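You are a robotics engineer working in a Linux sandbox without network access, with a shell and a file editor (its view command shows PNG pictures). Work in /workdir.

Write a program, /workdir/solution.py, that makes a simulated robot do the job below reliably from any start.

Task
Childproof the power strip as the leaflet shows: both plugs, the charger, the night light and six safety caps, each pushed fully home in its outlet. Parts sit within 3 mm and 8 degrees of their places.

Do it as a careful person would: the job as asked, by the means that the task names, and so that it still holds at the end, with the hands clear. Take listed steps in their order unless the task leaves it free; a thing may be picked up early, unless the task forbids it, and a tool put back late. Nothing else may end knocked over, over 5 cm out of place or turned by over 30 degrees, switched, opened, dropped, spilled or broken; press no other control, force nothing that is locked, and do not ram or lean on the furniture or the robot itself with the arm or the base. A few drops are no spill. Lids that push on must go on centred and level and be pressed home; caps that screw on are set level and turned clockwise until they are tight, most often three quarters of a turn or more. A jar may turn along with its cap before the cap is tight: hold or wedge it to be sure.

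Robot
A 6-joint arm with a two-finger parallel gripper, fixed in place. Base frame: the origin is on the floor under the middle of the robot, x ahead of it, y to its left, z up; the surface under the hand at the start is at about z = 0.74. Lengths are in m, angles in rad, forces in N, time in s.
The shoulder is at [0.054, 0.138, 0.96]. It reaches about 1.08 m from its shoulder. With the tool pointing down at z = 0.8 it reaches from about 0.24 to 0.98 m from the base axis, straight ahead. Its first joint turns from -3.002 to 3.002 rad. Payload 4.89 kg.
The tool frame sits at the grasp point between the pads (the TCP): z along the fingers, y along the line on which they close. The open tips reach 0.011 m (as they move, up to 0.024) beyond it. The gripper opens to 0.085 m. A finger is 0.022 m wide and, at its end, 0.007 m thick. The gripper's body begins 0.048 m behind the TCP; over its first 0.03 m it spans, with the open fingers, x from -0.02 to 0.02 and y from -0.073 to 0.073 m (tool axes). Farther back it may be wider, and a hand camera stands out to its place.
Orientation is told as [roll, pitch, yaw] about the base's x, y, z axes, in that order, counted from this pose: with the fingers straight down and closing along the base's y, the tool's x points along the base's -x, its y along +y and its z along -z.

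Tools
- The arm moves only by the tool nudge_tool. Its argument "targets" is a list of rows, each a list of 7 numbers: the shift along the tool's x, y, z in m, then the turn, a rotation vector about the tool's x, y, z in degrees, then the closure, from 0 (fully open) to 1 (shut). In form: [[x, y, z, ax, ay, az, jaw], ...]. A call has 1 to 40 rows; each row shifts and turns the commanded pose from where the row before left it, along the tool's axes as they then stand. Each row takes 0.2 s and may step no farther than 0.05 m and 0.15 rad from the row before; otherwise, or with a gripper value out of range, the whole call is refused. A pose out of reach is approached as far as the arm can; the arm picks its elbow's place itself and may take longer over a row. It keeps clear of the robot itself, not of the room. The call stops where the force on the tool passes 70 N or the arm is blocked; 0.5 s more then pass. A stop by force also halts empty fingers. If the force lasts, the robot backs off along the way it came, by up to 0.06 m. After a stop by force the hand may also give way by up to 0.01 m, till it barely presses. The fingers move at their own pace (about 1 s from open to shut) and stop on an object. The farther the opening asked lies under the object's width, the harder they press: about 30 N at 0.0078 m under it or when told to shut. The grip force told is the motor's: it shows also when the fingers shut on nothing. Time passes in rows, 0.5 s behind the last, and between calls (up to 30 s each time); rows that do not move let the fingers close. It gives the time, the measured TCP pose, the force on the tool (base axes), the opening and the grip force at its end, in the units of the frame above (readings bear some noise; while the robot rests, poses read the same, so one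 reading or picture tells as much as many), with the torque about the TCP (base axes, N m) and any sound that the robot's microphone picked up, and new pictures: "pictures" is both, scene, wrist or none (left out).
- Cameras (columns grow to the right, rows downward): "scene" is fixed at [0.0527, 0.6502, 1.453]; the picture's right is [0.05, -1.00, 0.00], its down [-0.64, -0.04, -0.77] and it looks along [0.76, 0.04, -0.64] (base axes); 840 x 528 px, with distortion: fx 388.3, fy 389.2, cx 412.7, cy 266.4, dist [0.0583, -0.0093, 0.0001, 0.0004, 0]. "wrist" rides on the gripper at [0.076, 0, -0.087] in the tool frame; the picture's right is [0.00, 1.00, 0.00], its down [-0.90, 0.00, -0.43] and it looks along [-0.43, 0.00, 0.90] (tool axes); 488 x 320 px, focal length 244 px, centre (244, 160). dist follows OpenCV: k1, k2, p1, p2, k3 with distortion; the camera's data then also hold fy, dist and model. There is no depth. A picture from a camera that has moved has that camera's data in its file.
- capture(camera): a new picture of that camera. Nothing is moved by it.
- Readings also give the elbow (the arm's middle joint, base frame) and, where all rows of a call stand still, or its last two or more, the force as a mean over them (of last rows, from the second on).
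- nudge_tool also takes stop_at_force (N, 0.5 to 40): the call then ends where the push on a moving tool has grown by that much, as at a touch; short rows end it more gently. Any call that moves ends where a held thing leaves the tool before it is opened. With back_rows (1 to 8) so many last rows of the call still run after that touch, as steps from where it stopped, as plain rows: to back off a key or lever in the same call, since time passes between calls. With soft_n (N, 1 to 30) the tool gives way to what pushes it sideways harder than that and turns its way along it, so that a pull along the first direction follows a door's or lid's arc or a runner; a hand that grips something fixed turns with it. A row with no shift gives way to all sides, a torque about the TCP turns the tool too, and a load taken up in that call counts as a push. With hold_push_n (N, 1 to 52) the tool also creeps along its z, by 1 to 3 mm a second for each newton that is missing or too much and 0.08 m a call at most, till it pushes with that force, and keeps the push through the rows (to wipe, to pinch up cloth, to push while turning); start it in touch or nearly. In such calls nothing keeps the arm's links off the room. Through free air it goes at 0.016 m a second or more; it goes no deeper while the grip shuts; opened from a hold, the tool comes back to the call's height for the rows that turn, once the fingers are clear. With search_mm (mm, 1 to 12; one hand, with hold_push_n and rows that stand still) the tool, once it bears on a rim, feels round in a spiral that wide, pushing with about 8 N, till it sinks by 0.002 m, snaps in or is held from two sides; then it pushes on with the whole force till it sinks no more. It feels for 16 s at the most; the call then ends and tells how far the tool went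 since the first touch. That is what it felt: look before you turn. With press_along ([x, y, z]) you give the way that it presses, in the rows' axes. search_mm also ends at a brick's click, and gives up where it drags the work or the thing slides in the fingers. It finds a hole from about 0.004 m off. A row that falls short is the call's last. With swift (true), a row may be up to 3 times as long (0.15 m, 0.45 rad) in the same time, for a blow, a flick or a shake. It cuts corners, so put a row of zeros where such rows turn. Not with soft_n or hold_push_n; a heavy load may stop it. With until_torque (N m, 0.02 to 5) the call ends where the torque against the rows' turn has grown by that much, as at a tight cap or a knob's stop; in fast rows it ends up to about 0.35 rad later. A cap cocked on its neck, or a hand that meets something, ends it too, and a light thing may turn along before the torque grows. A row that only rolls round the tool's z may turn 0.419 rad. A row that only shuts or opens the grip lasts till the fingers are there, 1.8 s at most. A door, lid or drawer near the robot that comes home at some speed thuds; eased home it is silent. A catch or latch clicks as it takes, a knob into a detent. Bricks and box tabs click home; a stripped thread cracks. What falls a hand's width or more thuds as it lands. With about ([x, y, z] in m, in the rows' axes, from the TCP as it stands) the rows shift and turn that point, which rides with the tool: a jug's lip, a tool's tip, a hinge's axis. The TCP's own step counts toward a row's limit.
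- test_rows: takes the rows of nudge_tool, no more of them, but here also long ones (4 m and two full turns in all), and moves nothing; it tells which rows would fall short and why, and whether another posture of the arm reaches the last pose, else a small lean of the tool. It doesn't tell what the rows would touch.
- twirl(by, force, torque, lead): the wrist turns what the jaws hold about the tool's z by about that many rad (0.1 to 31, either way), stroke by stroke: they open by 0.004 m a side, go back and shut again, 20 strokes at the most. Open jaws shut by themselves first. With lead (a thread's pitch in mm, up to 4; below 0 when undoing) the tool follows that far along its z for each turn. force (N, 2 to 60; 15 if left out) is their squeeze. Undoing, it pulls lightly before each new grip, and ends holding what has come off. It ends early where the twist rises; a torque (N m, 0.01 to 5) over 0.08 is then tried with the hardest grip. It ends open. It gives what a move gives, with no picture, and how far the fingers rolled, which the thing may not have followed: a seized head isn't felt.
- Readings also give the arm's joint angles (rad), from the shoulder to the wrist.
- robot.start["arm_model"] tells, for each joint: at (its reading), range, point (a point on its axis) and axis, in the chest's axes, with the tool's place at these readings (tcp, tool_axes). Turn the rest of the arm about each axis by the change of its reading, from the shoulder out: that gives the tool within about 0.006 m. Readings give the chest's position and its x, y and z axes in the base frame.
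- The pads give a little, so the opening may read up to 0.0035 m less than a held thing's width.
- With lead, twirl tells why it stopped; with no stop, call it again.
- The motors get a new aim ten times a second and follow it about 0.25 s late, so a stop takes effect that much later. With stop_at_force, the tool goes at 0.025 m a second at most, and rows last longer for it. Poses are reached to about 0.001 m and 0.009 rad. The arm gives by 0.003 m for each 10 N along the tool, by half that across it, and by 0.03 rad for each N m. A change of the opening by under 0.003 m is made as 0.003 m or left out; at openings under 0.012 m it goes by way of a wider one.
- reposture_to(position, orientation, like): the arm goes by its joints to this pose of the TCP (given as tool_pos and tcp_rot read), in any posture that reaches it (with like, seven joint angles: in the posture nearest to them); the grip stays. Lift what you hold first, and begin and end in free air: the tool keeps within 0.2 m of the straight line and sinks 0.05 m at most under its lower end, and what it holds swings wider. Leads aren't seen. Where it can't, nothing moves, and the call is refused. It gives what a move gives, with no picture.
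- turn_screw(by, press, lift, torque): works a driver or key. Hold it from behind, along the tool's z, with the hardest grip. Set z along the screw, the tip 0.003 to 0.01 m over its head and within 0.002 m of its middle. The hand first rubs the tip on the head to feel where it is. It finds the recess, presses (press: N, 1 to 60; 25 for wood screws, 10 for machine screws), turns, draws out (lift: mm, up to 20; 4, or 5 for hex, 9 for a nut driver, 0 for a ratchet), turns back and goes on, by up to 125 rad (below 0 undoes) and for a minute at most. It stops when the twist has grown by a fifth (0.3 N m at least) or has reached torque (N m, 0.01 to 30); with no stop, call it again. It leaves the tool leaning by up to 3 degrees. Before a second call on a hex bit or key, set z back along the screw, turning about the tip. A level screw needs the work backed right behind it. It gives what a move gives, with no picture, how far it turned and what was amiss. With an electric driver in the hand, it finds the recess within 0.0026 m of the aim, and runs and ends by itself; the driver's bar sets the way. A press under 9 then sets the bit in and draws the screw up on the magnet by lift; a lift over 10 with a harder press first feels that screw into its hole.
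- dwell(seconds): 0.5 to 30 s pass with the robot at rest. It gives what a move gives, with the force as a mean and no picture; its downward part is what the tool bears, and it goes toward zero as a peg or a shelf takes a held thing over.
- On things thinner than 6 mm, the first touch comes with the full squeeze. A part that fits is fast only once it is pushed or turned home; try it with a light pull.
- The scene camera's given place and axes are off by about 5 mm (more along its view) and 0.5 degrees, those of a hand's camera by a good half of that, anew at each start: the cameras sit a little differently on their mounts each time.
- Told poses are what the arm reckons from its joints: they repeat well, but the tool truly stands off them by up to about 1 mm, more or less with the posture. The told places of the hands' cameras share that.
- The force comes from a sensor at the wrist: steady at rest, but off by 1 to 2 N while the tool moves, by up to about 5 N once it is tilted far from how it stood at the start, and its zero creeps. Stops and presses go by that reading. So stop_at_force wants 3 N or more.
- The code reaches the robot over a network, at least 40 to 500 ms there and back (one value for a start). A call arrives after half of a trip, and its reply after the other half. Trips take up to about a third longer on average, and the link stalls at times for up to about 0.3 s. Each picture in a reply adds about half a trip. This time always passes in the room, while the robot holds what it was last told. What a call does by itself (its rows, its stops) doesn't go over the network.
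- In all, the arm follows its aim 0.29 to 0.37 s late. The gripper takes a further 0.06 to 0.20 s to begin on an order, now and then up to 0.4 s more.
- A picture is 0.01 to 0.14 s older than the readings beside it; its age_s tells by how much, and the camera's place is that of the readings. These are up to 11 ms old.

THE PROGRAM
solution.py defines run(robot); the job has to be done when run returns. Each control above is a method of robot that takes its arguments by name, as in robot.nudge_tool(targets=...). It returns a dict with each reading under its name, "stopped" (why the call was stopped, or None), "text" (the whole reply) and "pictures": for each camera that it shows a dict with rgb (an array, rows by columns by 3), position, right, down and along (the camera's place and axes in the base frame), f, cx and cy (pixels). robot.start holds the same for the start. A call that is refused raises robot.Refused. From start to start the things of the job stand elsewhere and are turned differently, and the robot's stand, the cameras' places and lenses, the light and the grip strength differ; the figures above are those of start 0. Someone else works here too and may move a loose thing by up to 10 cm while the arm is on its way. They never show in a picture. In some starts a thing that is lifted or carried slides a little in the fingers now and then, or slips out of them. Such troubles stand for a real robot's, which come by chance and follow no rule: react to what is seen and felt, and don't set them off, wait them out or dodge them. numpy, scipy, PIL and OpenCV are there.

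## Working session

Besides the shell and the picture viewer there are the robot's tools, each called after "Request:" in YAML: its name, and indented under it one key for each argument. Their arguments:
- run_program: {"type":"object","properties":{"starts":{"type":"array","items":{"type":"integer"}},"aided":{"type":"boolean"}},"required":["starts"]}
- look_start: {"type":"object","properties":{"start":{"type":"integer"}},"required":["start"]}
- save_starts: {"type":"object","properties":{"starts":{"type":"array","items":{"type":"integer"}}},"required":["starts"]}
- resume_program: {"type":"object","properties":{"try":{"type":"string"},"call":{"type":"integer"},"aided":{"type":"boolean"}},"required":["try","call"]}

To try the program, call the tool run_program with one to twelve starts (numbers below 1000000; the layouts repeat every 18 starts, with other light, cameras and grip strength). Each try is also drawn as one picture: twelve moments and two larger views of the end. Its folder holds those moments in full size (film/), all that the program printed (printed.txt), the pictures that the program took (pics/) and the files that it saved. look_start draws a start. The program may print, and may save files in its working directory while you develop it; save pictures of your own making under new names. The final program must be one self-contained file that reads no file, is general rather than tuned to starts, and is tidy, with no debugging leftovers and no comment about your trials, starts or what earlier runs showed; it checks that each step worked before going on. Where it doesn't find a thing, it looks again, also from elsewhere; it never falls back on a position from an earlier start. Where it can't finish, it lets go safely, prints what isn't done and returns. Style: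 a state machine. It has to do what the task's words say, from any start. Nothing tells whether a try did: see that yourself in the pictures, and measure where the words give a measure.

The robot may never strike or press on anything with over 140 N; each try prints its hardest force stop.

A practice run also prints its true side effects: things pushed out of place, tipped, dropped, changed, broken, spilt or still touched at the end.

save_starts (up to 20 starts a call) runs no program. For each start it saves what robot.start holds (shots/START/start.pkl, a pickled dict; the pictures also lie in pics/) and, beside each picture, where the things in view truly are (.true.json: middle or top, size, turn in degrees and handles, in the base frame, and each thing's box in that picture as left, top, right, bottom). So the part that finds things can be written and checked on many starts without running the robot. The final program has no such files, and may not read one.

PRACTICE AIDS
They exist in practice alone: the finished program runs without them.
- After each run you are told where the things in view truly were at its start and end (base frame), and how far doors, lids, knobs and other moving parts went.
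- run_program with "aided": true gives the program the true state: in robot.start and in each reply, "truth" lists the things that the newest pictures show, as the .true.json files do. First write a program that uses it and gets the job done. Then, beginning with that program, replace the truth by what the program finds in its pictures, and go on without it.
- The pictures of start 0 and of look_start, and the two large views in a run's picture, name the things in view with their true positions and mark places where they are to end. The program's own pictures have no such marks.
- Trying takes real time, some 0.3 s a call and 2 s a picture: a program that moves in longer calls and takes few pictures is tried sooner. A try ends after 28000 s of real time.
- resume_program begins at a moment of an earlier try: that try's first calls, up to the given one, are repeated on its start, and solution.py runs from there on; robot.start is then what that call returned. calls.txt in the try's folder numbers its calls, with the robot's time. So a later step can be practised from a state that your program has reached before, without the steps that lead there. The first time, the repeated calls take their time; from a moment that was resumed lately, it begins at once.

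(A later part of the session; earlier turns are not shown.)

Request:
run_program:
  starts: [1,3]
  aided: true

```text
start 1: the program ran to its end; ended at 967 s after 529 calls; force stops 0; side effects: none; picture: runs/013_start1/film.png
truly, at the start (base frame, m): safety cap middle [0.47, 0.684, 0.755], turned -107.0 degrees; safety cap middle [0.248, 0.495, 0.755], turned -134.0 degrees; safety cap middle [0.551, 0.364, 0.755], turned 124.0 degrees; safety cap middle [0.485, 0.774, 0.755], turned 47.0 degrees; safety cap middle [0.443, 0.325, 0.755], turned 27.0 degrees; safety cap middle [0.722, 0.548, 0.755], turned 49.0 degrees; phone charger middle [0.822, 0.202, 0.754], turned -14.0 degrees; night light middle [0.859, 0.296, 0.758], turned -52.0 degrees; baby monitor plug middle [0.519, 0.644, 0.749], turned -129.0 degrees; sound machine plug middle [0.947, 0.236, 0.749], turned 63.0 degrees
truly, at the end (base frame, m): safety cap middle [0.531, 0.503, 0.771], turned -45.0 degrees; safety cap middle [0.61, 0.424, 0.771], turned 135.0 degrees; safety cap middle [0.691, 0.425, 0.771], turned 134.0 degrees; safety cap middle [0.65, 0.384, 0.771], turned -45.0 degrees; safety cap middle [0.651, 0.465, 0.771], turned -45.0 degrees; safety cap middle [0.612, 0.504, 0.771], turned 135.0 degrees; phone charger middle [0.571, 0.463, 0.781], turned 135.0 degrees; night light middle [0.689, 0.344, 0.787], turned 135.0 degrees; baby monitor plug middle [0.572, 0.544, 0.784], turned 135.0 degrees; sound machine plug middle [0.904, 0.203, 0.749], turned 37.0 degrees; cap holder middle [0.414, 0.626, 0.75], turned -45.0 degrees
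#69 carry: a move fell short: stopped in row 7: the held thing left the tool; the commanded pose is now the measured one
#454 plan: no grip is found on the pink plug
#458 plan: no grip is found on the pink plug
#462 plan: no grip is found on the pink plug
#480 plan: no grip is found on the pink plug
#529 Not done: pink plug in the back row, outlet 5
SETBACKS 5 stagings 12 snaps 9

start 3: the program ran to its end; ended at 980 s after 488 calls; force stops 0; side effects: none; picture: runs/013_start3/film.png
truly, at the start (base frame, m): safety cap middle [0.483, 0.42, 0.755], turned 107.0 degrees; safety cap middle [0.895, 0.493, 0.755], turned 149.0 degrees; safety cap middle [0.803, 0.583, 0.755], turned -49.0 degrees; safety cap middle [0.45, 0.63, 0.755], turned 29.0 degrees; safety cap middle [0.684, 0.413, 0.755], turned -138.0 degrees; safety cap middle [0.669, 0.622, 0.755], turned 139.0 degrees; phone charger middle [0.928, 0.208, 0.754], turned -45.0 degrees; night light middle [0.858, 0.13, 0.758], turned -82.0 degrees; baby monitor plug middle [0.726, 0.655, 0.749], turned -98.0 degrees; sound machine plug middle [1.058, 0.32, 0.749], turned 39.0 degrees
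truly, at the end (base frame, m): safety cap middle [0.787, 0.389, 0.771], turned 135.0 degrees; safety cap middle [0.788, 0.469, 0.771], turned 135.0 degrees; safety cap middle [0.867, 0.39, 0.771], turned -45.0 degrees; safety cap middle [0.826, 0.349, 0.771], turned -45.0 degrees; safety cap middle [0.828, 0.43, 0.771], turned 135.0 degrees; safety cap middle [0.708, 0.468, 0.771], turned 135.0 degrees; phone charger middle [0.747, 0.428, 0.781], turned 135.0 degrees; night light middle [0.858, 0.13, 0.758], turned -82.0 degrees; baby monitor plug middle [0.749, 0.509, 0.784], turned 135.0 degrees; sound machine plug middle [0.925, 0.084, 0.749], turned 41.0 degrees; cap holder middle [0.59, 0.591, 0.75], turned -45.0 degrees
#209 pick: the night light isn't where it was
#218 pick: the night light isn't where it was
#227 pick: the night light isn't where it was
#250 pick: the night light isn't where it was
#433 plan: no grip is found on the pink plug
#437 plan: no grip is found on the pink plug
#441 plan: no grip is found on the pink plug
#459 plan: no grip is found on the pink plug
#488 Not done: night light in the front row, outlet 5; pink plug in the back row, outlet 5
SETBACKS 8 stagings 9 snaps 8
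```

```bash
cd /workdir; grep -A44 -m1 "choose ('back', 4)" runs/013_start1/detail.txt | cut -c1-170; echo; grep -A9 -m1 "choose ('front', 4)" runs/013_start3/detail.txt | cut -c1-170;  grep -A40 -m1 "choose ('back', 0)" runs/013_start1/detail.txt | cut -c1-170 | tail -22
```

```text
[572s #302-302 cpu0.0] choose ('back', 4) ('pink plug', array([0.951, 0.237, 0.751]), 0.84) loose 2
   #307 recognise pink plug n2 share 0.85 at [0.936 0.243 0.749] tilt 90.0 err [0.  1.5 0.2] yaw 0.4 truetilt 90
[582s #302-307 cpu0.6] locate 
[582s #307-307 cpu0.4] plan final False sq True w26 m0.99 tilt 5>5 to [0.907 0.208 0.749]
     #310 refine pick share 0.88 tips moved 0.7 turn 0.3
[594s #307-313 cpu0.1] pick w26.0 F30.1
     #315 FNone tips [239.4  10.2 -22.7] f[0.8, 0.2, 0.6] w26.0  stopped in row 5: force; 
     #316 F1.5 tips [239.5  10.2 -22.9] f[0.5, -0.1, 2.7] w26.0  
[604s #313-318 cpu0.0] put_down 
   #323 recognise pink plug n2 share 0.79 at [0.897 0.213 0.749] tilt 90.0 err [-0.1  1.6  0.3] yaw 0.3 truetilt 90
[610s #318-323 cpu0.6] locate 
[610s #323-323 cpu0.3] plan final False sq True w26 m1.01 tilt 0>0 to [0.907 0.208 0.749]
     #326 refine pick share 0.91 tips moved 0.3 turn 0.6
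[622s #323-330 cpu0.1] pick w26.0 F29.0
     #332 FNone tips [239.7  10.5 -22.7] f[1.1, -0.6, 0.7] w26.0  stopped in row 5: force; 
     #333 F1.5 tips [239.7  10.5 -22.7] f[0.8, -0.7, 2.5] w26.0  
[630s #330-335 cpu0.0] put_down 
   #340 recognise pink plug n2 share 0.79 at [0.896 0.213 0.749] tilt 90.0 err [-0.3  1.5  0.2] yaw 0.2 truetilt 90
[636s #335-340 cpu0.6] locate 
[636s #340-340 cpu0.4] plan final False sq True w26 m1.01 tilt 0>0 to [0.907 0.208 0.749]
     #343 refine pick share 0.97 tips moved 0.4 turn 0.1
[646s #340-345 cpu0.1] pick w26.0 F28.1
     #347 FNone tips [240.4   9.8 -22.9] f[1.1, -0.2, 0.3] w26.0  stopped in row 5: force; 
     #348 F1.5 tips [240.4   9.9 -22.9] f[1.0, -0.4, 2.8] w26.0  
[654s #345-350 cpu0.0] put_down 
   #355 recognise pink plug n2 share 0.79 at [0.897 0.212 0.749] tilt 90.0 err [-0.9  2.   0.2] yaw -1.2 truetilt 90
[660s #350-355 cpu0.5] locate 
[660s #355-355 cpu0.3] plan final False sq True w26 m1.01 tilt 0>0 to [0.907 0.208 0.749]
     #358 refine pick share 0.91 tips moved 1.5 turn 1.5
[676s #355-362 cpu0.1] pick w26.0 F28.0
     #364 FNone tips [239.7  10.2 -22.3] f[0.7, -0.3, 0.3] w26.0  stopped in row 5: force; 
     #365 F1.5 tips [239.7  10.2 -22.3] f[0.8, -0.4, 2.3] w26.0  
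[685s #362-367 cpu0.0] put_down 
   #372 recognise pink plug n2 share 0.73 at [0.897 0.21  0.749] tilt 90.0 err [-0.7  0.5  0.5] yaw -0.3 truetilt 90
[691s #367-372 cpu0.6] locate 
[691s #372-372 cpu0.3] plan final False sq True w26 m1.01 tilt 0>0 to [0.907 0.208 0.749]
     #375 refine pick share 0.89 tips moved 0.5 turn 0.7
[702s #372-379 cpu0.1] pick w26.0 F29.8
     #381 FNone tips [240.5  10.3 -22.1] f[0.8, -0.2, 0.7] w26.0  stopped in row 5: force; 
     #382 F1.5 tips [240.4  10.3 -22.1] f[1.0, -0.3, 0.8] w26.0  
[710s #379-384 cpu0.0] put_down 
   #389 recognise pink plug n2 share 0.73 at [0.897 0.211 0.749] tilt 90.0 err [-0.6  0.9  0.5] yaw -0.8 truetilt 90
[717s #384-389 cpu0.6] locate 
[717s #389-389 cpu0.3] plan final False sq True w26 m1.01 tilt 0>0 to [0.907 0.208 0.749]
     #392 refine pick share 0.96 tips moved 0.9 turn 0.6

[406s #201-201 cpu0.0] choose ('front', 4) ('night light', array([0.844, 0.127, 0.763]), 0.84) loose 4
   #206 recognise night light n2 share 0.85 at [0.873 0.133 0.759] tilt 90.4 err [0.2 0.5 0.4] yaw 0.1 truetilt 90
[415s #201-206 cpu0.7] locate 
[415s #206-206 cpu0.2] plan final True sq True w38 m1.04 tilt 45>45 to [0.866 0.31  0.772]
     #209 refine pick share 0.57 tips moved 5.9 turn 0.6
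[424s #206-209 cpu0.1] pick w51.8 F0.1
pick: the night light isn't where it was
[424s #209-209 cpu0.0] recover 
[424s #209-209 cpu0.0] choose ('front', 4) ('night light', array([0.843, 0.128, 0.758]), 0.85) loose 4
   #215 recognise night light n2 share 0.91 at [0.873 0.132 0.759] tilt 90.3 err [ 0.3 -0.1  0.8] yaw 0.4 truetilt 90
     #487 refine pick share 0.93 tips moved 0.9 turn 0.5
[891s #484-490 cpu0.1] pick w26.0 F29.9
[899s #490-494 cpu0.0] put_down 
   #500 recognise teal plug n2 share 0.87 at [0.446 0.784 0.749] tilt 90.0 err [-1.8  0.6  0.5] yaw 0.3 truetilt 90
[907s #494-500 cpu0.6] locate 
[907s #500-500 cpu0.2] plan final True sq True w26 m0.63 tilt 60>30 to [0.571 0.544 0.772]
     #503 refine pick share 0.91 tips moved 2.0 turn 0.8
[922s #500-506 cpu0.1] pick w26.0 F30.0
[930s #506-508 cpu0.1] carry 
     #512 F9 tips [ 0.1 -0.1 -9.6] f[0.1, -0.8, -0.2] w26.0  stopped in row 3: it sank and bears again, or is held from two sides; e i
     #513 F22 tips [  0.2   0.1 -15.1] f[-2.2, -2.7, 19.9] w26.0 snap 
     #514 F2 tips [  0.2   0.  -15. ] f[0.3, -0.9, 3.0] w26.0  
[944s #508-516 cpu0.0] insert 
     #522 FNone fing [-0.4 -0.5  0.2] f[1.0, -0.4, 0.2] w12.8  stopped in row 7: force; 
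     #523 F5 fing [-0.1 -0.2  0.1] f[0.1, -1.2, 3.8] w13.2  
     #524 F38 fing [-0.  -0.3 -0.1] f[-6.6, -6.6, 37.5] w13.2  
     #525 F5 fing [-0.2 -0.3  0.1] f[0.0, -1.0, 4.3] w12.8  
[960s #516-526 cpu0.1] press 
[960s #526-526 cpu0.0] choose None None loose 1
[960s #526-526 cpu0.0] inspect 
[967s #526-529 cpu0.0] park 
Not done: pink plug in the back row, outlet 5
```

```bash
cd /workdir && ls src dev && wc -l src/*.py && cat mk.sh && cat src/a_geometry.py src/b_kin.py src/c_shapes.py
```

```text
dev:
armA.py
ba0.py
ba1.py
col.py
crop.py
dbg.py
dims.py
hand.py
lib.py
maptest.py
mont.py
plantest.py
plate.py
refit_old.py
rp.py
sv.pkl
sv.py
t1.py
t2.py
t3.py
t4.py
t5.py
t6.py
t7.py

src:
a_geometry.py
b_kin.py
c_shapes.py
d_view.py
e_fit.py
f_arm.py
g_space.py
h_world.py
i_grips.py
k_job.py
   89 src/a_geometry.py
   60 src/b_kin.py
  117 src/c_shapes.py
  239 src/d_view.py
  157 src/e_fit.py
   80 src/f_arm.py
  118 src/g_space.py
  189 src/h_world.py
  200 src/i_grips.py
  352 src/k_job.py
 1601 total
#!/bin/bash
cd /workdir; cat src/[a-y]_*.py "$@" > solution.py; python3 -m py_compile solution.py && wc -l solution.py
"""Childproof a power strip as its leaflet shows.

The program is a state machine (class Job).  It finds the strip, calibrates the hand camera on the outlets
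and then takes the parts in the leaflet's order: look, plan a grip, pick, turn upright, insert, press home,
check.  Lengths are in metres; a pose is a 4 x 4 matrix in the base frame.
"""
import enum
import functools
import itertools
from dataclasses import dataclass, field

import cv2
import numpy as np
from scipy.optimize import least_squares
from scipy.spatial.transform import Rotation

MM = 0.001
DEG = np.pi / 180
X, Y, Z = np.eye(3)
TOOL_DOWN = np.diag([-1.0, 1.0, -1.0])


# ---------------------------------------------------------------------------------------------- geometry

def unit(v):
    return v / np.maximum(np.linalg.norm(v, axis=-1, keepdims=True), 1e-12)


def turn(rotvec):
    return cv2.Rodrigues(np.asarray(rotvec, float))[0]


def rotvec(R):
    return Rotation.from_matrix(R[..., :3, :3]).as_rotvec()


def pose(R=np.eye(3), p=(0, 0, 0)):
    T = np.eye(4)
    T[:3, :3], T[:3, 3] = R, p
    return T


def inverse(T):
    return pose(T[:3, :3].T, -T[:3, :3].T @ T[:3, 3])


def apply(T, points):
    return np.asarray(points) @ T[:3, :3].T + T[:3, 3]


def shifted(T, by):
    return pose(T[:3, :3], T[:3, 3] + by)


def turned(T, vector, about=None):
    """T turned by a rotation vector in base axes about a point (its own origin by default)."""
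    about = T[:3, 3] if about is None else np.asarray(about)
    R = turn(vector)
    return pose(R @ T[:3, :3], about + R @ (T[:3, 3] - about))


def apart(A, B):
    """Distance and angle between two poses."""
    cosine = (np.sum(A[:3, :3] * B[:3, :3]) - 1) / 2
    return np.linalg.norm(A[:3, 3] - B[:3, 3]), np.arccos(np.clip(cosine, -1, 1))


def between(A, B, step=0.04, angle=0.13):
    """Poses along the straight way from A (left out) to B."""
    d, a = apart(A, B)
    n = max(1, int(np.ceil(max(d / step, a / angle))))
    w = rotvec(B[:3, :3] @ A[:3, :3].T)
    return [pose(turn(w * s) @ A[:3, :3], A[:3, 3] + s * (B[:3, 3] - A[:3, 3])) for s in np.arange(1, n + 1) / n]


def heading(angle):
    return np.array([np.cos(angle), np.sin(angle), 0.0])


def bearing(v):
    return np.arctan2(v[1], v[0])


def wrap(angle):
    return (angle + np.pi) % (2 * np.pi) - np.pi


def tool_axes(yaw, pitch=0.0, roll=0.0):
    return turn(Z * yaw) @ turn(Y * pitch) @ turn(X * roll) @ TOOL_DOWN


# -------------------------------------------------------------------------------------------- kinematics

class Kinematics:
    """Closed form for the six-joint arm with its elbow up, from the robot's own arm model."""

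    def __init__(self, start):
        model = start["arm_model"]
        joints = [0, 1, 3, 4, 5, 6]
        self.low, self.high = np.array(model["range"])[joints].T
        base, shoulder, elbow, wrist, bend, flange = np.array(model["point"])[joints]
        side = np.array(model["axis"][1])
        self.origin = np.array(start["chest position"]) + base
        self.upper = np.linalg.norm(np.cross(elbow - shoulder, side))
        self.fore = np.linalg.norm(np.cross(wrist - elbow, side))
        self.offset = (bend - base) @ side
        self.link = abs((flange - bend) @ np.array(model["axis"][5]))
        self.hand = (np.array(model["tcp"]) - bend) @ np.array(model["axis"][6])

    def frames(self, q):
        """For joint angles (n x 6): the arm plane's normal, elbow, wrist, the link's direction and the tool poses."""
        q = np.atleast_2d(q)
        c, s = np.cos(q[..., None]), np.sin(q[..., None])
        out, side = c[:, 0] * X + s[:, 0] * Y, c[:, 0] * Y - s[:, 0] * X
        a = (q[:, 1] + q[:, 2])[:, None]
        b = a - q[:, 3:4]
        elbow = self.origin + self.upper * (s[:, 1] * out + c[:, 1] * Z)
        wrist = elbow + self.fore * (np.sin(a) * out + np.cos(a) * Z)
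        link = np.cos(b) * out - np.sin(b) * Z
        z = c[:, 4] * side - s[:, 4] * (np.cos(b) * Z + np.sin(b) * out)
        x = -c[:, 5] * link - s[:, 5] * np.cross(z, link)
        T = np.tile(np.eye(4), (len(q), 1, 1))
        T[:, :3, 0], T[:, :3, 1], T[:, :3, 2] = x, np.cross(z, x), z
        T[:, :3, 3] = wrist + self.offset * side + self.link * link + self.hand * z
        return side, elbow, wrist, link, T

    def solve(self, T):
        """Joint angles for tool poses (n x 4 x 4), and the room left to the limits (below 0: out of reach)."""
        T = np.asarray(T).reshape(-1, 4, 4)
        x, z = T[:, :3, 0], T[:, :3, 2]
        w = T[:, :3, 3] - self.hand * z - self.origin
        radius = np.maximum(np.hypot(w[:, 0], w[:, 1]), self.offset + 1e-6)
        q0 = np.arctan2(w[:, 1], w[:, 0]) - np.arcsin(self.offset / radius)
        out = np.cos(q0)[:, None] * X + np.sin(q0)[:, None] * Y
        side = np.cross(Z, out)
        q4 = np.arccos(np.clip(np.sum(z * side, 1), -1, 1))
        b = np.arctan2(-np.sum(z * out, 1), -z[:, 2])
        link = np.cos(b)[:, None] * out - np.sin(b)[:, None] * Z
        q5 = np.arctan2(-np.sum(x * np.cross(z, link), 1), -np.sum(x * link, 1))
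        wrist = w - self.link * link
        r, h = np.sum(wrist * out, 1), wrist[:, 2]
        span = np.hypot(r, h)
        q2 = np.arccos(np.clip((span ** 2 - self.upper ** 2 - self.fore ** 2) / (2 * self.upper * self.fore), -1, 1))
        q1 = np.arctan2(r, h) - np.arctan2(self.fore * np.sin(q2), self.upper + self.fore * np.cos(q2))
        q = np.stack([q0, q1, q2, q1 + q2 - b, q4, q5], 1)
        room = np.minimum(q - self.low, self.high - q).min(1) - 0.03
        room = np.minimum(room, np.minimum(q4, np.pi - q4) - 0.35)
        room = np.minimum(room, 5 * np.minimum(self.upper + self.fore - 0.006 - span, span - 0.25))
        return q, room


# ------------------------------------------------------------------------------------------------ shapes

CORNERS = np.array(list(itertools.product((-1.0, 1.0), repeat=3)))
ROUNDING = unit(np.array([[1.0, 0, 0], [0, 1, 0], [0, 0, 1], [1, 1, 0], [1, 0, 1], [0, 1, 1]]))


class Piece:
    """A box with rounded edges, given in mm."""

    def __init__(self, centre, size, radius=0.0, colour=None, sharp=True):
        self.centre, self.half, self.radius = np.array(centre) * MM, np.array(size) * MM / 2, radius * MM
        self.colour, self.sharp = colour, sharp
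        self.core = self.centre + CORNERS * (self.half - self.radius)
        skin = self.core[:, None] + CORNERS[:, None] * ROUNDING * self.radius
        self.skin = skin.reshape(-1, 3) if radius else self.core

    def distance(self, points):
        d = np.abs(points - self.centre) - (self.half - self.radius)
        return np.linalg.norm(np.maximum(d, 0), axis=-1) + np.minimum(d.max(-1), 0) - self.radius

    def blocks(self, eye, points):
        """Which of the points the piece hides from the eye."""
        half = self.half - 0.3 * self.radius
        ray = np.where(np.abs(points - eye) < 1e-9, 1e-9, points - eye)
        a, b = (self.centre - half - eye) / ray, (self.centre + half - eye) / ray
        enter, leave = np.minimum(a, b).max(1), np.maximum(a, b).min(1)
        return (enter < leave) & (enter < 0.999) & (leave > 0)


BLADE = 16.0


def blades(colour):
    return [Piece((x, 0, -BLADE / 2), (1.5, 6.4, BLADE), 0, colour, sharp=colour == "white") for x in (-6.35, 6.35)]


def plug_pieces(colour):
    return [Piece((0, 0, 14), (26, 18, 28), 3, colour), Piece((0, 0, 32.5), (8, 8, 15), 3.5, colour, sharp=False)] + blades("brass")


SHAPES = {
    "cap": [Piece((0, 0, 1.3), (34, 30, 2.6), 1, "white"), Piece((0, 0, 7.5), (22, 12, 13), 2, "white")] + blades("white"),
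    "charger": [Piece((0, 0, 17), (34, 28, 34), 3, "black")] + blades("brass"),
    "night light": [Piece((0, 0, 30), (38, 36, 32), 9, "yellow"), Piece((0, 0, 7), (40, 36, 14), 4, "white")] + blades("brass"),
    "teal plug": plug_pieces("teal"),
    "pink plug": plug_pieces("pink"),
}


def tip_depth(width):
    """How far the finger tips reach beyond the TCP at this opening."""
    return np.sqrt(0.0575 ** 2 - (width / 2 - 0.0055) ** 2) - 0.0332


def lowest_tip(tool, width):
    """The middle of the finger tips' lowest edge."""
    return apply(tool, [np.clip(-tool[2, 0] * 0.15, -0.0105, 0.0105), 0, tip_depth(width)])


def finger_pieces(width):
    """Pads, their ribs and the knuckles, in the tool frame."""
    tip, y = tip_depth(width) / MM, width / MM / 2
    return [Piece(centre, size) for s in (-1, 1) for centre, size in (
        ((0, s * (y + 3.8), tip - 19), (22, 7.6, 38)),
        ((0, s * (y + 11), tip - 31), (15, 8, 24)),
        ((0, s * (y + 7.5), tip - 46), (39, 13, 13)),
        ((0, s * (y + 17), tip - 51), (28, 30, 15)),
        ((0, s * (y + 8), tip - 68), (40, 50, 32)))]


@functools.lru_cache(maxsize=64)
def hand_balls(width):
    """Balls (centres in the tool frame, radii with a margin) that enclose the hand."""
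    balls = []
    for number, piece in enumerate(finger_pieces(width)):
        step, margin = (0.008, 0.001) if number % 5 in (0, 2) else (0.017, 0.002)
        axes = [np.linspace(-h, h, int(np.ceil(2 * h / step)) + 1) for h in piece.half]
        grid = np.array(list(itertools.product(*axes)))
        edge = np.sum(np.abs(grid) > piece.half - 1e-9, 1) >= 2
        balls += [(*p, margin) for p in piece.centre + grid[edge]]
    balls += [(0, y, z, 0.025) for y in (-0.052, -0.02, 0.02, 0.052) for z in (-0.07, -0.092)]
    balls += [(0, 0, z, 0.047) for z in (-0.115, -0.145, -0.175, -0.205)]
    balls += [(0.082, 0, -0.102, 0.026), (0.055, 0, -0.12, 0.015)]
    balls += [(-0.043, y, -0.108, 0.026) for y in (-0.02, 0.02)]
    balls = np.array(balls)
    return balls[:, :3], balls[:, 3]


def corners_of(kind):
    return np.vstack([piece.skin for piece in SHAPES[kind]])


def top_of(kind):
    """The height of the surface that the fingers press on, over the face that meets the outlet."""
    return max(piece.centre[2] + piece.half[2] for piece in SHAPES[kind] if piece.sharp)


@functools.lru_cache(maxsize=None)
def rests_of(kind):
    """The ways a part can lie on a level top: its pose over the origin, and the rise needed to tip it out of that.

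    A part looks the same after half a turn about its z axis, so only one of each such pair is given.
    """
    pieces, points = SHAPES[kind], corners_of(kind)
    mass = np.average([p.centre for p in pieces], 0, [p.half.prod() for p in pieces])
    rests = {}
    for axis in (X, Y):
        turns = [turn(axis * a * DEG) for a in range(360)]
        height = np.array([-((points - mass) @ R[2]).min() for R in turns])
        for a, R in enumerate(turns):
            rise = min(height[(a + s * np.arange(1, 16)) % 360].max() for s in (-1, 1)) - height[a]
            if height[a] <= height[np.arange(a - 4, a + 5) % 360].min() and rise > 0.0001 and R[2, 0] + R[2, 1] > -0.01:
                T = pose(R, -R @ mass + Z * height[a])
                rests.setdefault(tuple(np.round(R[2], 2) + 0.0), (T, rise))
    return list(rests.values())
```

```bash
cd /workdir && cat src/d_view.py src/e_fit.py
```

```text
# ---------------------------------------------------------------------------------------------- pictures

def soft(x):
    return np.clip(0.5 + x, 0, 1)


def disc(radius):
    return cv2.getStructuringElement(cv2.MORPH_ELLIPSE, (2 * radius + 1, 2 * radius + 1))


def sample(image, pixels, outside=None):
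    pixels = np.asarray(pixels, np.float32)
    border = cv2.BORDER_REPLICATE if outside is None else cv2.BORDER_CONSTANT
    return cv2.remap(image, pixels[..., 0], pixels[..., 1], cv2.INTER_LINEAR, borderMode=border, borderValue=outside or 0)


def paint(mask, pixels, value=1):
    hull = cv2.convexHull(np.clip(pixels * 8, -3e4, 3e4).astype(np.int32))
    cv2.fillConvexPoly(mask, hull, value, cv2.LINE_8, 3)


@dataclass
class Mount:
    """What is learnt about a camera: its error on its mount and its colour cast."""
    error: np.ndarray = field(default_factory=lambda: np.eye(4))
    gain: np.ndarray = field(default_factory=lambda: np.ones(3, np.float32))


class View:
    """A picture with its camera; for the hand camera also the tool's pose and opening."""

    def __init__(self, picture, mount, tool=None, width=None):
        self.raw, self.mount, self.tool, self.width = np.asarray(picture["rgb"]), mount, tool, width
        axes = np.array([picture["right"], picture["down"], picture["along"]]).T
        self.told = pose(Rotation.from_matrix(axes).as_matrix(), picture["position"])
        self.focal = np.array([picture["f"], picture.get("fy", picture["f"])])
        self.centre = np.array([picture["cx"], picture["cy"]]) - 0.5
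        self.lens = np.asarray(picture.get("dist", (0, 0)))[:2]
        self.shape = self.raw.shape[:2]
        self.refresh()

    def refresh(self):
        self.pose = self.told @ self.mount.error
        self.eye = self.pose[:3, 3]
        self.rgb = self.raw.astype(np.float32) * self.mount.gain
        self.maps, self.unknown = None, np.zeros(self.shape, bool)

    def project(self, points, camera=None):
        camera = self.pose if camera is None else camera
        c = (np.asarray(points) - camera[:3, 3]) @ camera[:3, :3]
        n = c[..., :2] / np.maximum(c[..., 2:], 1e-3)
        r2 = np.minimum(np.sum(n * n, -1, keepdims=True), 2.5)
        return n * (1 + self.lens[0] * r2 + self.lens[1] * r2 * r2) * self.focal + self.centre

    def rays(self, pixels):
        seen = n = (np.asarray(pixels, float) - self.centre) / self.focal
        for _ in range(4):
            r2 = np.sum(n * n, -1, keepdims=True)
            n = seen / (1 + self.lens[0] * r2 + self.lens[1] * r2 * r2)
        return unit(np.concatenate([n, np.ones_like(n[..., :1])], -1) @ self.pose[:3, :3].T)

    def at_height(self, pixels, z):
        d = self.rays(pixels)
        return self.eye + d * (z - self.eye[2]) / np.minimum(d[..., 2:], -1e-3)

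    def scale(self, point):
        """Pixels for each metre at this point."""
        return self.focal[0] / max((point - self.eye) @ self.pose[:3, 2], 1e-3)

    def contains(self, pixels, margin=0):
        return np.all((pixels >= margin) & (pixels <= np.array(self.shape[::-1]) - 1 - margin), -1)

    def cover(self, pieces, T, grow=0):
        """The pixels that these pieces take up."""
        mask = np.zeros(self.shape, np.uint8)
        for piece in pieces:
            points = apply(T, piece.skin)
            depth = (points - self.eye) @ self.pose[:3, 2]
            near = depth < 0.01
            if near.all():
                continue
            if near.any():
                s = ((depth[~near, None] - 0.01) / (depth[~near, None] - depth[near]))[..., None]
                cut = points[~near, None] * (1 - s) + points[near] * s
                points = np.vstack([points[~near], cut.reshape(-1, 3)])
            paint(mask, self.project(points))
        return (cv2.dilate(mask, disc(grow)) if grow else mask) > 0

    def colour(self, name):
        """For each pixel, from 0 to 1, how well it has the named colour."""
        if self.maps is None:
            rgb = cv2.GaussianBlur(self.rgb, (0, 0), 0.7)
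            red, green, blue = np.moveaxis(np.log(rgb + 6), -1, 0)
            a, b, light = red - green, green - blue, rgb.mean(2)
            wood = soft((a + b - 0.36) / 0.1) * soft((0.48 - a) / 0.1) * soft((0.72 - b) / 0.1) * soft((a - 0.05) / 0.1)
            wood *= soft((b - 0.12) / 0.1)
            small = cv2.resize(np.dstack([wood * light, wood]), None, fx=0.125, fy=0.125, interpolation=cv2.INTER_AREA)
            near, far = (cv2.GaussianBlur(small, (0, 0), s) for s in (3, 15))
            level = near + 0.05 * far + np.float32([1e-3 * np.median(light), 1e-3])
            level = light / cv2.resize(level[..., 0] / level[..., 1], self.shape[::-1])
            plain = soft((0.33 - a - b) / 0.1) * soft((0.25 - np.abs(a)) / 0.1) * soft((0.28 - np.abs(b)) / 0.1)
            yellow = soft((b - 0.78) / 0.2)
            self.maps = {
                "wood": wood * soft((level - 0.3) / 0.1), "plain": plain, "light": light, "level": level,
                "white": plain * soft((level - 0.66) / 0.15),
                "black": np.maximum(plain * soft((0.85 - level) / 0.15), soft((0.4 - level) / 0.1) * soft((0.45 - np.abs(a)) / 0.1)),
                "yellow": yellow * soft((0.36 - a) / 0.1), "brass": soft((b - 0.66) / 0.2),
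                "teal": soft((-a - 0.35) / 0.3) * soft((b + 0.2) / 0.1),
                "blue": soft((-a - 0.25) / 0.2) * soft((-b - 0.22) / 0.1),
                "pink": soft((a - b - 0.4) / 0.3) * soft((0.02 - b) / 0.1),
                "red": soft((a - 0.7) / 0.2) * soft((b + 0.1) / 0.1),
                "hand": self.cover(finger_pieces(self.width), self.tool, 3) if self.tool is not None else np.zeros(self.shape, bool)}
        return self.maps[name]


def plane_grid(frame, u_range, v_range, step):
    """Points on the frame's xy plane; rows run along v and columns along u."""
    u, v = np.meshgrid(np.arange(u_range[0], u_range[1] + step / 2, step), np.arange(v_range[0], v_range[1] + step / 2, step))
    return apply(frame, np.stack([u, v, 0 * u], -1))


def peak(score):
    """Column, row (between pixels) and height of a score map's highest point."""
    _, best, _, (x, y) = cv2.minMaxLoc(score)
    if not (0 < x < score.shape[1] - 1 and 0 < y < score.shape[0] - 1):
        return np.array([x, y], float), 0.0
    offset = [(a - c) / (2 * (a - 2 * b + c) - 1e-9) for a, b, c in (score[y, x - 1:x + 2], score[y - 1:y + 2, x])]
    return np.array([x, y]) + offset, best


# -------------------------------------------------------------------------------------------- the strip
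# Its frame lies on its top: x (u) points along it to the switch and y (v) across it to the back row.

STRIP_HEIGHT = 0.032
STRIP_BODY = Piece((18, 0, -16), (324, 120, 32), 3)
STRIP_SWITCH = Piece((161, 0, 2), (22, 30, 6))
STRIP_TABS = [Piece((u, 0, -29), (24, 24, 6)) for u in (-154, 190)]
OUTLETS = {(row, column): np.array([(column - 2) * 0.056, v, 0.0])
           for row, v in (("front", -0.029), ("back", 0.029)) for column in range(5)}
FACE = Piece((0, -2.6, 0), (36.3, 33.5, 16), 8)
HOLES = [Piece((-6.35, 0, 0), (2.6, 7.7, 2)), Piece((6.35, 0, 0), (2.6, 7.7, 2)), Piece((0, -11.9, 0), (4.7, 4.7, 4.7), 2.35)]


def outlet_pattern(points, pixel):
    """The brightness of an empty outlet at these points of its own frame."""
    face = soft(-FACE.distance(points) / pixel)
    hole = np.max([soft(-h.distance(points) / pixel) for h in HOLES], 0)
    return (0.48 + 0.52 * face - 0.9 * hole).astype(np.float32)


def find_strip(view, top, around=(0.4, 0.0), span=1.0):
    """The strip's frame from one picture, by its ten white faces and its red switch; None if it isn't there."""
    step = 0.004
    grid = plane_grid(pose(p=(*around[:2], top)), (-span, span), (-span, span), step)
    pixels = view.project(grid)
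    bright = np.log(view.colour("light") + 10).astype(np.float32)
    flat = sample(bright, pixels)
    plain = sample(view.colour("plain"), pixels, 0.0)
    local = plane_grid(np.eye(4), (-0.152, 0.152), (-0.152, 0.152), step)
    best = (0.5, None)
    for yaw in np.arange(0, 180, 3) * DEG:
        p = local @ turn(Z * yaw)
        body = ((np.abs(p[..., 0]) < 0.14) & (np.abs(p[..., 1]) < 0.056)).astype(np.float32)
        cell = np.stack([(p[..., 0] + 0.028) % 0.056 - 0.028, np.abs(p[..., 1]) - 0.029 - 0.0026, p[..., 2]], -1)
        pattern = soft(-FACE.distance(cell) / step).astype(np.float32)
        pattern = (pattern - (pattern * body).sum() / body.sum()) * body
        mean, square, share = (cv2.filter2D(image, -1, body / body.sum()) for image in (flat, flat * flat, plain))
        score = cv2.filter2D(flat, -1, pattern / np.sqrt((pattern ** 2).sum() * body.sum()))
        score *= soft((share - 0.7) / 0.3) / np.sqrt(np.maximum(square - mean * mean, 0) + 0.01)
        (x, y), height = peak(score)
        if height > best[0]:
            best = (height, pose(turn(Z * yaw), grid[0, 0] + step * np.array([x, y, 0])))
    if best[1] is None:
        return None
    ends = [turned(best[1], Z * a) for a in (0, np.pi)]
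    red = [sample(view.colour("red"), view.project(plane_grid(T, (0.14, 0.185), (-0.025, 0.025), 0.002)), 0.0).mean() for T in ends]
    if max(red) < 0.03:
        return None
    frame = ends[int(np.argmax(red))]
    return shifted(frame, 0.0026 * frame[:3, 1])


def find_outlet(view, strip, place, reach):
    """Where the picture shows this outlet's middle, and how like an empty outlet it looks there (to 1)."""
    frame, step = strip @ pose(p=place), 0.0005
    inner = plane_grid(np.eye(4), (-0.022, 0.022), (-0.0235, 0.0185), step)
    own = view.project(apply(frame, inner[::6, ::6]))
    if not view.contains(own, 2).all() or sample(view.colour("hand").astype(np.float32), own).any():
        return None, 0.0
    pixels = view.project(plane_grid(frame, (-0.022 - reach, 0.022 + reach), (-0.0235 - reach, 0.0185 + reach), step))
    pattern = cv2.GaussianBlur(outlet_pattern(inner, step), (0, 0), 0.7 / view.scale(frame[:3, 3]) / step)
    shift, score = peak(cv2.matchTemplate(sample(view.rgb.mean(2), pixels), pattern, cv2.TM_CCOEFF_NORMED))
    return view.project(apply(frame, [*(shift * step - reach), 0])), score


def outlet_sightings(views, strip, reach):
    found = [(view, place, *find_outlet(view, strip, place, reach)) for view in views for place in OUTLETS.values()]
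    return [(view, place, pixel) for view, place, pixel, score in found if score > 0.8]


def calibrate(views, strip, mount, top, doubt):
    """Fit the strip's frame and the hand camera's mount to the outlets seen; gives the frame and the misfit in pixels.

    The strip's top is known to lie at the height top, give or take doubt.
    """
    misfit = np.inf
    for reach in (0.02, 0.004):
        seen = outlet_sightings(views, strip, reach)
        if len(seen) < 6:
            return strip, np.inf

        def unpack(x, start=strip):
            return pose(turn(x[3:6]), x[:3]), shifted(turned(start, Z * x[9]), x[6:9])

        def residual(x, seen=seen):
            error, frame = unpack(x)
            off = [view.project(apply(frame, place), view.told @ error) - pixel for view, place, pixel in seen]
            return np.r_[np.ravel(off), x[:3] / 0.008, x[3:6] / 0.012, np.full(9, (frame[2, 3] - top) / doubt / 3)]

        first = np.r_[mount.error[:3, 3], rotvec(mount.error), np.zeros(4)]
        fit = least_squares(residual, first, loss="soft_l1", f_scale=0.7, x_scale=0.001)
        mount.error, strip = unpack(fit.x)
        misfit = np.sqrt(np.mean(fit.fun[:2 * len(seen)] ** 2))
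        for view in views:
            view.refresh()
    return strip, misfit


def balance_white(views, strip, mount):
    """Take the camera's colour cast from the outlets' faces."""
    spots = apply(strip, [place + [u, 0.008, 0] for place in OUTLETS.values() for u in (-0.012, 0, 0.012)])
    colours = []
    for view in views:
        pixels = view.project(spots)
        colours += list(sample(view.raw, pixels[None])[0][view.contains(pixels, 2)])
    red, green, blue = np.median(np.array(colours) / np.mean(colours, 1, keepdims=True).clip(1), 0)
    mount.gain = np.float32([1.02 / red, 1.005 / green, 0.975 / blue])


# ------------------------------------------------------------------------------------ fitting a part

DARK_RIM = 0.00045  # a glossy black edge mirrors its background, so it looks this much smaller


def outline(view, pieces, T, spacing=2.5):
    """Points on the part's visible outline, their outward normals in the picture and their pieces' numbers."""
    eye = apply(inverse(T), view.eye)
    points, normals, owners = [], [], []
    for number, piece in enumerate(pieces):
        if not piece.sharp:
            continue
        pixels = view.project(apply(T, piece.core))
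        hull = cv2.convexHull(pixels.astype(np.float32), returnPoints=False)[:, 0]
        a, b = piece.core[hull], piece.core[np.roll(hull, -1)]
        out = unit(np.cross(a - eye, b - eye))
        out *= np.sign(np.sum(out * (a - piece.centre), 1, keepdims=True))
        counts = (np.linalg.norm(pixels[hull] - pixels[np.roll(hull, -1)], axis=1) / spacing).astype(int)
        side = np.repeat(np.arange(len(hull)), counts)
        s = np.concatenate([(np.arange(n) + 0.5) / max(n, 1) for n in counts])[:, None]
        p, n = a[side] * (1 - s) + b[side] * s, out[side]
        if piece.radius > 0.002:
            p, n = np.vstack([p, a]), np.vstack([n, unit(out + np.roll(out, 1, 0))])
        p = p + (piece.radius - (DARK_RIM if piece.colour == "black" else 0)) * n
        seen = np.ones(len(p), bool)
        for other in pieces:
            if other is not piece:
                seen &= ~other.blocks(eye, p) & (other.distance(p) > -0.0002)
        points.append(p[seen])
        normals.append(n[seen])
        owners.append(np.full(seen.sum(), number))
    points, normals, owners = np.vstack(points), np.vstack(normals), np.concatenate(owners)
    world = apply(T, points)
    pixels = view.project(world)
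    normals = unit(view.project(apply(T, points + 0.0002 * normals)) - pixels)
    seen = view.contains(pixels, 4)
    if view.tool is not None:
        to_tool = inverse(view.tool)
        for piece in finger_pieces(view.width):
            seen &= ~piece.blocks(apply(to_tool, view.eye), apply(to_tool, world))
    return points[seen], normals[seen], owners[seen]


def find_edges(view, pieces, T, reach):
    """Outline points with the pixels where the picture shows them, and which of them were found."""
    points, normals, owners = outline(view, pieces, T)
    pixels = view.project(apply(T, points))
    if len(points) == 0:
        return points, normals, pixels, np.zeros(0, bool)
    offsets = np.arange(-2 * reach - 6, 2 * reach + 7) / 2
    lines = pixels[:, None] + offsets[:, None] * normals[:, None]
    rgb = sample(view.rgb, lines)
    own = np.zeros(lines.shape[:2], np.float32)
    free = sample(view.unknown.astype(np.float32), (pixels + 2 * normals)[None])[0] < 0.5
    free |= pieces[0].colour not in ("white", "black")
    for number in set(owners):
        rows, colour = owners == number, pieces[number].colour
        own[rows] = sample(view.colour(colour), lines[rows])
        beyond = apply(inverse(T), view.eye + 2 * view.rays(pixels[rows] + 1.5 * normals[rows]))
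        for other in pieces:
            if other.colour == colour and other is not pieces[number]:
                free[rows] &= ~other.blocks(apply(inverse(T), view.eye), beyond)
    step = np.linalg.norm(rgb[:, 8:-4] - rgb[:, 4:-8], axis=2)
    leaves = np.maximum(own[:, 2:-10], own[:, 4:-8]) - np.minimum(own[:, 10:-2], own[:, 12:])
    score = step * np.clip(leaves, 0, 1) * np.exp(-0.5 * (offsets[6:-6] / reach) ** 2)
    best, rows = score.argmax(1), np.arange(len(points))
    near = best[:, None] + 6 + np.arange(-4, 5)
    profile = rgb[rows[:, None], near]
    contrast = profile[:, :2].mean(1) - profile[:, -2:].mean(1)
    inside = np.einsum("ijk,ik->ij", profile - profile[:, -2:].mean(1, keepdims=True), contrast)
    inside = np.clip(inside / np.maximum(np.sum(contrast ** 2, 1, keepdims=True), 1), 0, 1)
    offset = offsets[best + 6] + 0.5 * (inside.sum(1) - 4.5)
    found = score[rows, best] > 10
    return points[free], normals[free], (pixels + offset[:, None] * normals)[free], found[free]


def stiffness(axes, shift, spin):
    """A prior on a pose: how far it may shift along, and turn about, the three axes (columns)."""
    K = np.zeros((6, 6))
    K[:3, :3], K[3:, 3:] = (axes / shift).T, (axes / spin).T
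    return K


def refine(views, pieces, T, prior, K, reaches=(6, 4, 2, 2)):
    """Pull the pose onto the edges in the pictures; also gives the share of the outline that then fits."""
    middle, share = pieces[0].centre, 0.0
    for reach in reaches:
        edges = [find_edges(view, pieces, T, reach) for view in views]
        for _ in range(3):
            pivot = apply(T, middle)
            rows, errors = [], []
            for view, (points, normals, pixels, found) in zip(views, edges):
                world, n = apply(T, points[found]), normals[found]
                c = (world - view.eye) @ view.pose[:3, :3]
                slope = np.c_[n, -np.sum(n * c[:, :2], 1) / c[:, 2]] * view.focal[0] / c[:, 2:] @ view.pose[:3, :3].T
                rows.append(np.c_[slope, np.cross(world - pivot, slope)])
                errors.append(np.sum(n * (pixels[found] - view.project(world)), 1))
            J, e = np.vstack(rows), np.concatenate(errors)
            w = 0.7 / np.sqrt(1 + (e / (0.3 * reach)) ** 2)
            back = np.r_[apply(prior, middle) - pivot, rotvec(prior[:3, :3] @ T[:3, :3].T)]
            move = np.linalg.lstsq(np.vstack([J * w[:, None], K]), np.r_[e * w, K @ back], rcond=None)[0]
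            T = shifted(turned(T, move[3:], pivot), move[:3])
        share = np.sum(np.exp(-0.5 * (e / 0.9) ** 2)) / max(sum(len(found) for *_, found in edges), 12)
    return T, share


class Patch:
    """The part of a picture round a point, for comparing a part's silhouette with the colours there."""

    def __init__(self, view, pieces, point):
        self.view, self.pieces = view, pieces
        half = int(min(0.05 * view.scale(point), 130))
        self.corner = np.round(view.project(point)).astype(int) - half
        rows, columns = np.mgrid[:2 * half, :2 * half]
        pixels = np.dstack([columns, rows]) + self.corner
        known = sample((~view.unknown).astype(np.float32), pixels, 0.0)
        self.colours = list(dict.fromkeys(piece.colour for piece in pieces))
        self.gain = [known * (2 * sample(view.colour(c), pixels) - (0.6 if c == "brass" else 1)) for c in self.colours]
        self.area = (0.03 * view.scale(point)) ** 2

    def match(self, T):
        """Pixels of the right colour under the silhouette less those of a wrong one, as a share of a part's usual area."""
        mask = np.zeros(self.gain[0].shape, np.uint8)
        for piece in sorted(self.pieces, key=lambda p: -np.linalg.norm(apply(T, p.centre) - self.view.eye)):
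            paint(mask, self.view.project(apply(T, piece.skin)) - self.corner, 1 + self.colours.index(piece.colour))
        return sum(gain[mask == 1 + i].sum() * (3 if c == "brass" else 1)
                   for i, (c, gain) in enumerate(zip(self.colours, self.gain))) / self.area


def level_prior(shift, spin, lift=0.001, tilt=0.01):
    return stiffness(np.eye(3), [shift, shift, lift], [tilt, tilt, spin])


def recognise(views, kind, place, levels):
    """The pose of a part seen near this place, on a top at one of these levels; and how well it fits (to 1)."""
    pieces = SHAPES[kind]
    patches = [Patch(view, pieces, place) for view in views]

    def match(T):
        return np.mean([patch.match(T) for patch in patches])

    guesses = []
    for level, (rest, _) in itertools.product(levels, rests_of(kind)):
        ring = [turned(rest, Z * yaw * DEG) for yaw in range(0, 360 if abs(rest[2, 2]) < 0.99 else 180, 12)]
        ring = [shifted(T, np.r_[(place - apply(T, pieces[0].centre))[:2], level]) for T in ring]
        scores = np.array([match(T) for T in ring])
        guesses += [(scores[i], ring[i]) for i in np.flatnonzero((scores >= np.roll(scores, 1)) & (scores >= np.roll(scores, -1)))]
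    fits = []
    for _, guess in sorted(guesses, key=lambda guess: -guess[0])[:8]:
        T, share = refine(views, pieces, guess, guess, level_prior(0.01, 0.4), (9, 6, 4, 2))
        fits.append((share + match(T), share, T))
        T, share = refine(views, pieces, T, T, level_prior(0.01, 0.4, 0.01, 0.4), (5, 3, 2, 2))
        fits.append((share + match(T) - 0.1, share, T))
    _, share, T = max(fits, key=lambda fit: fit[0])
    return T, share
```

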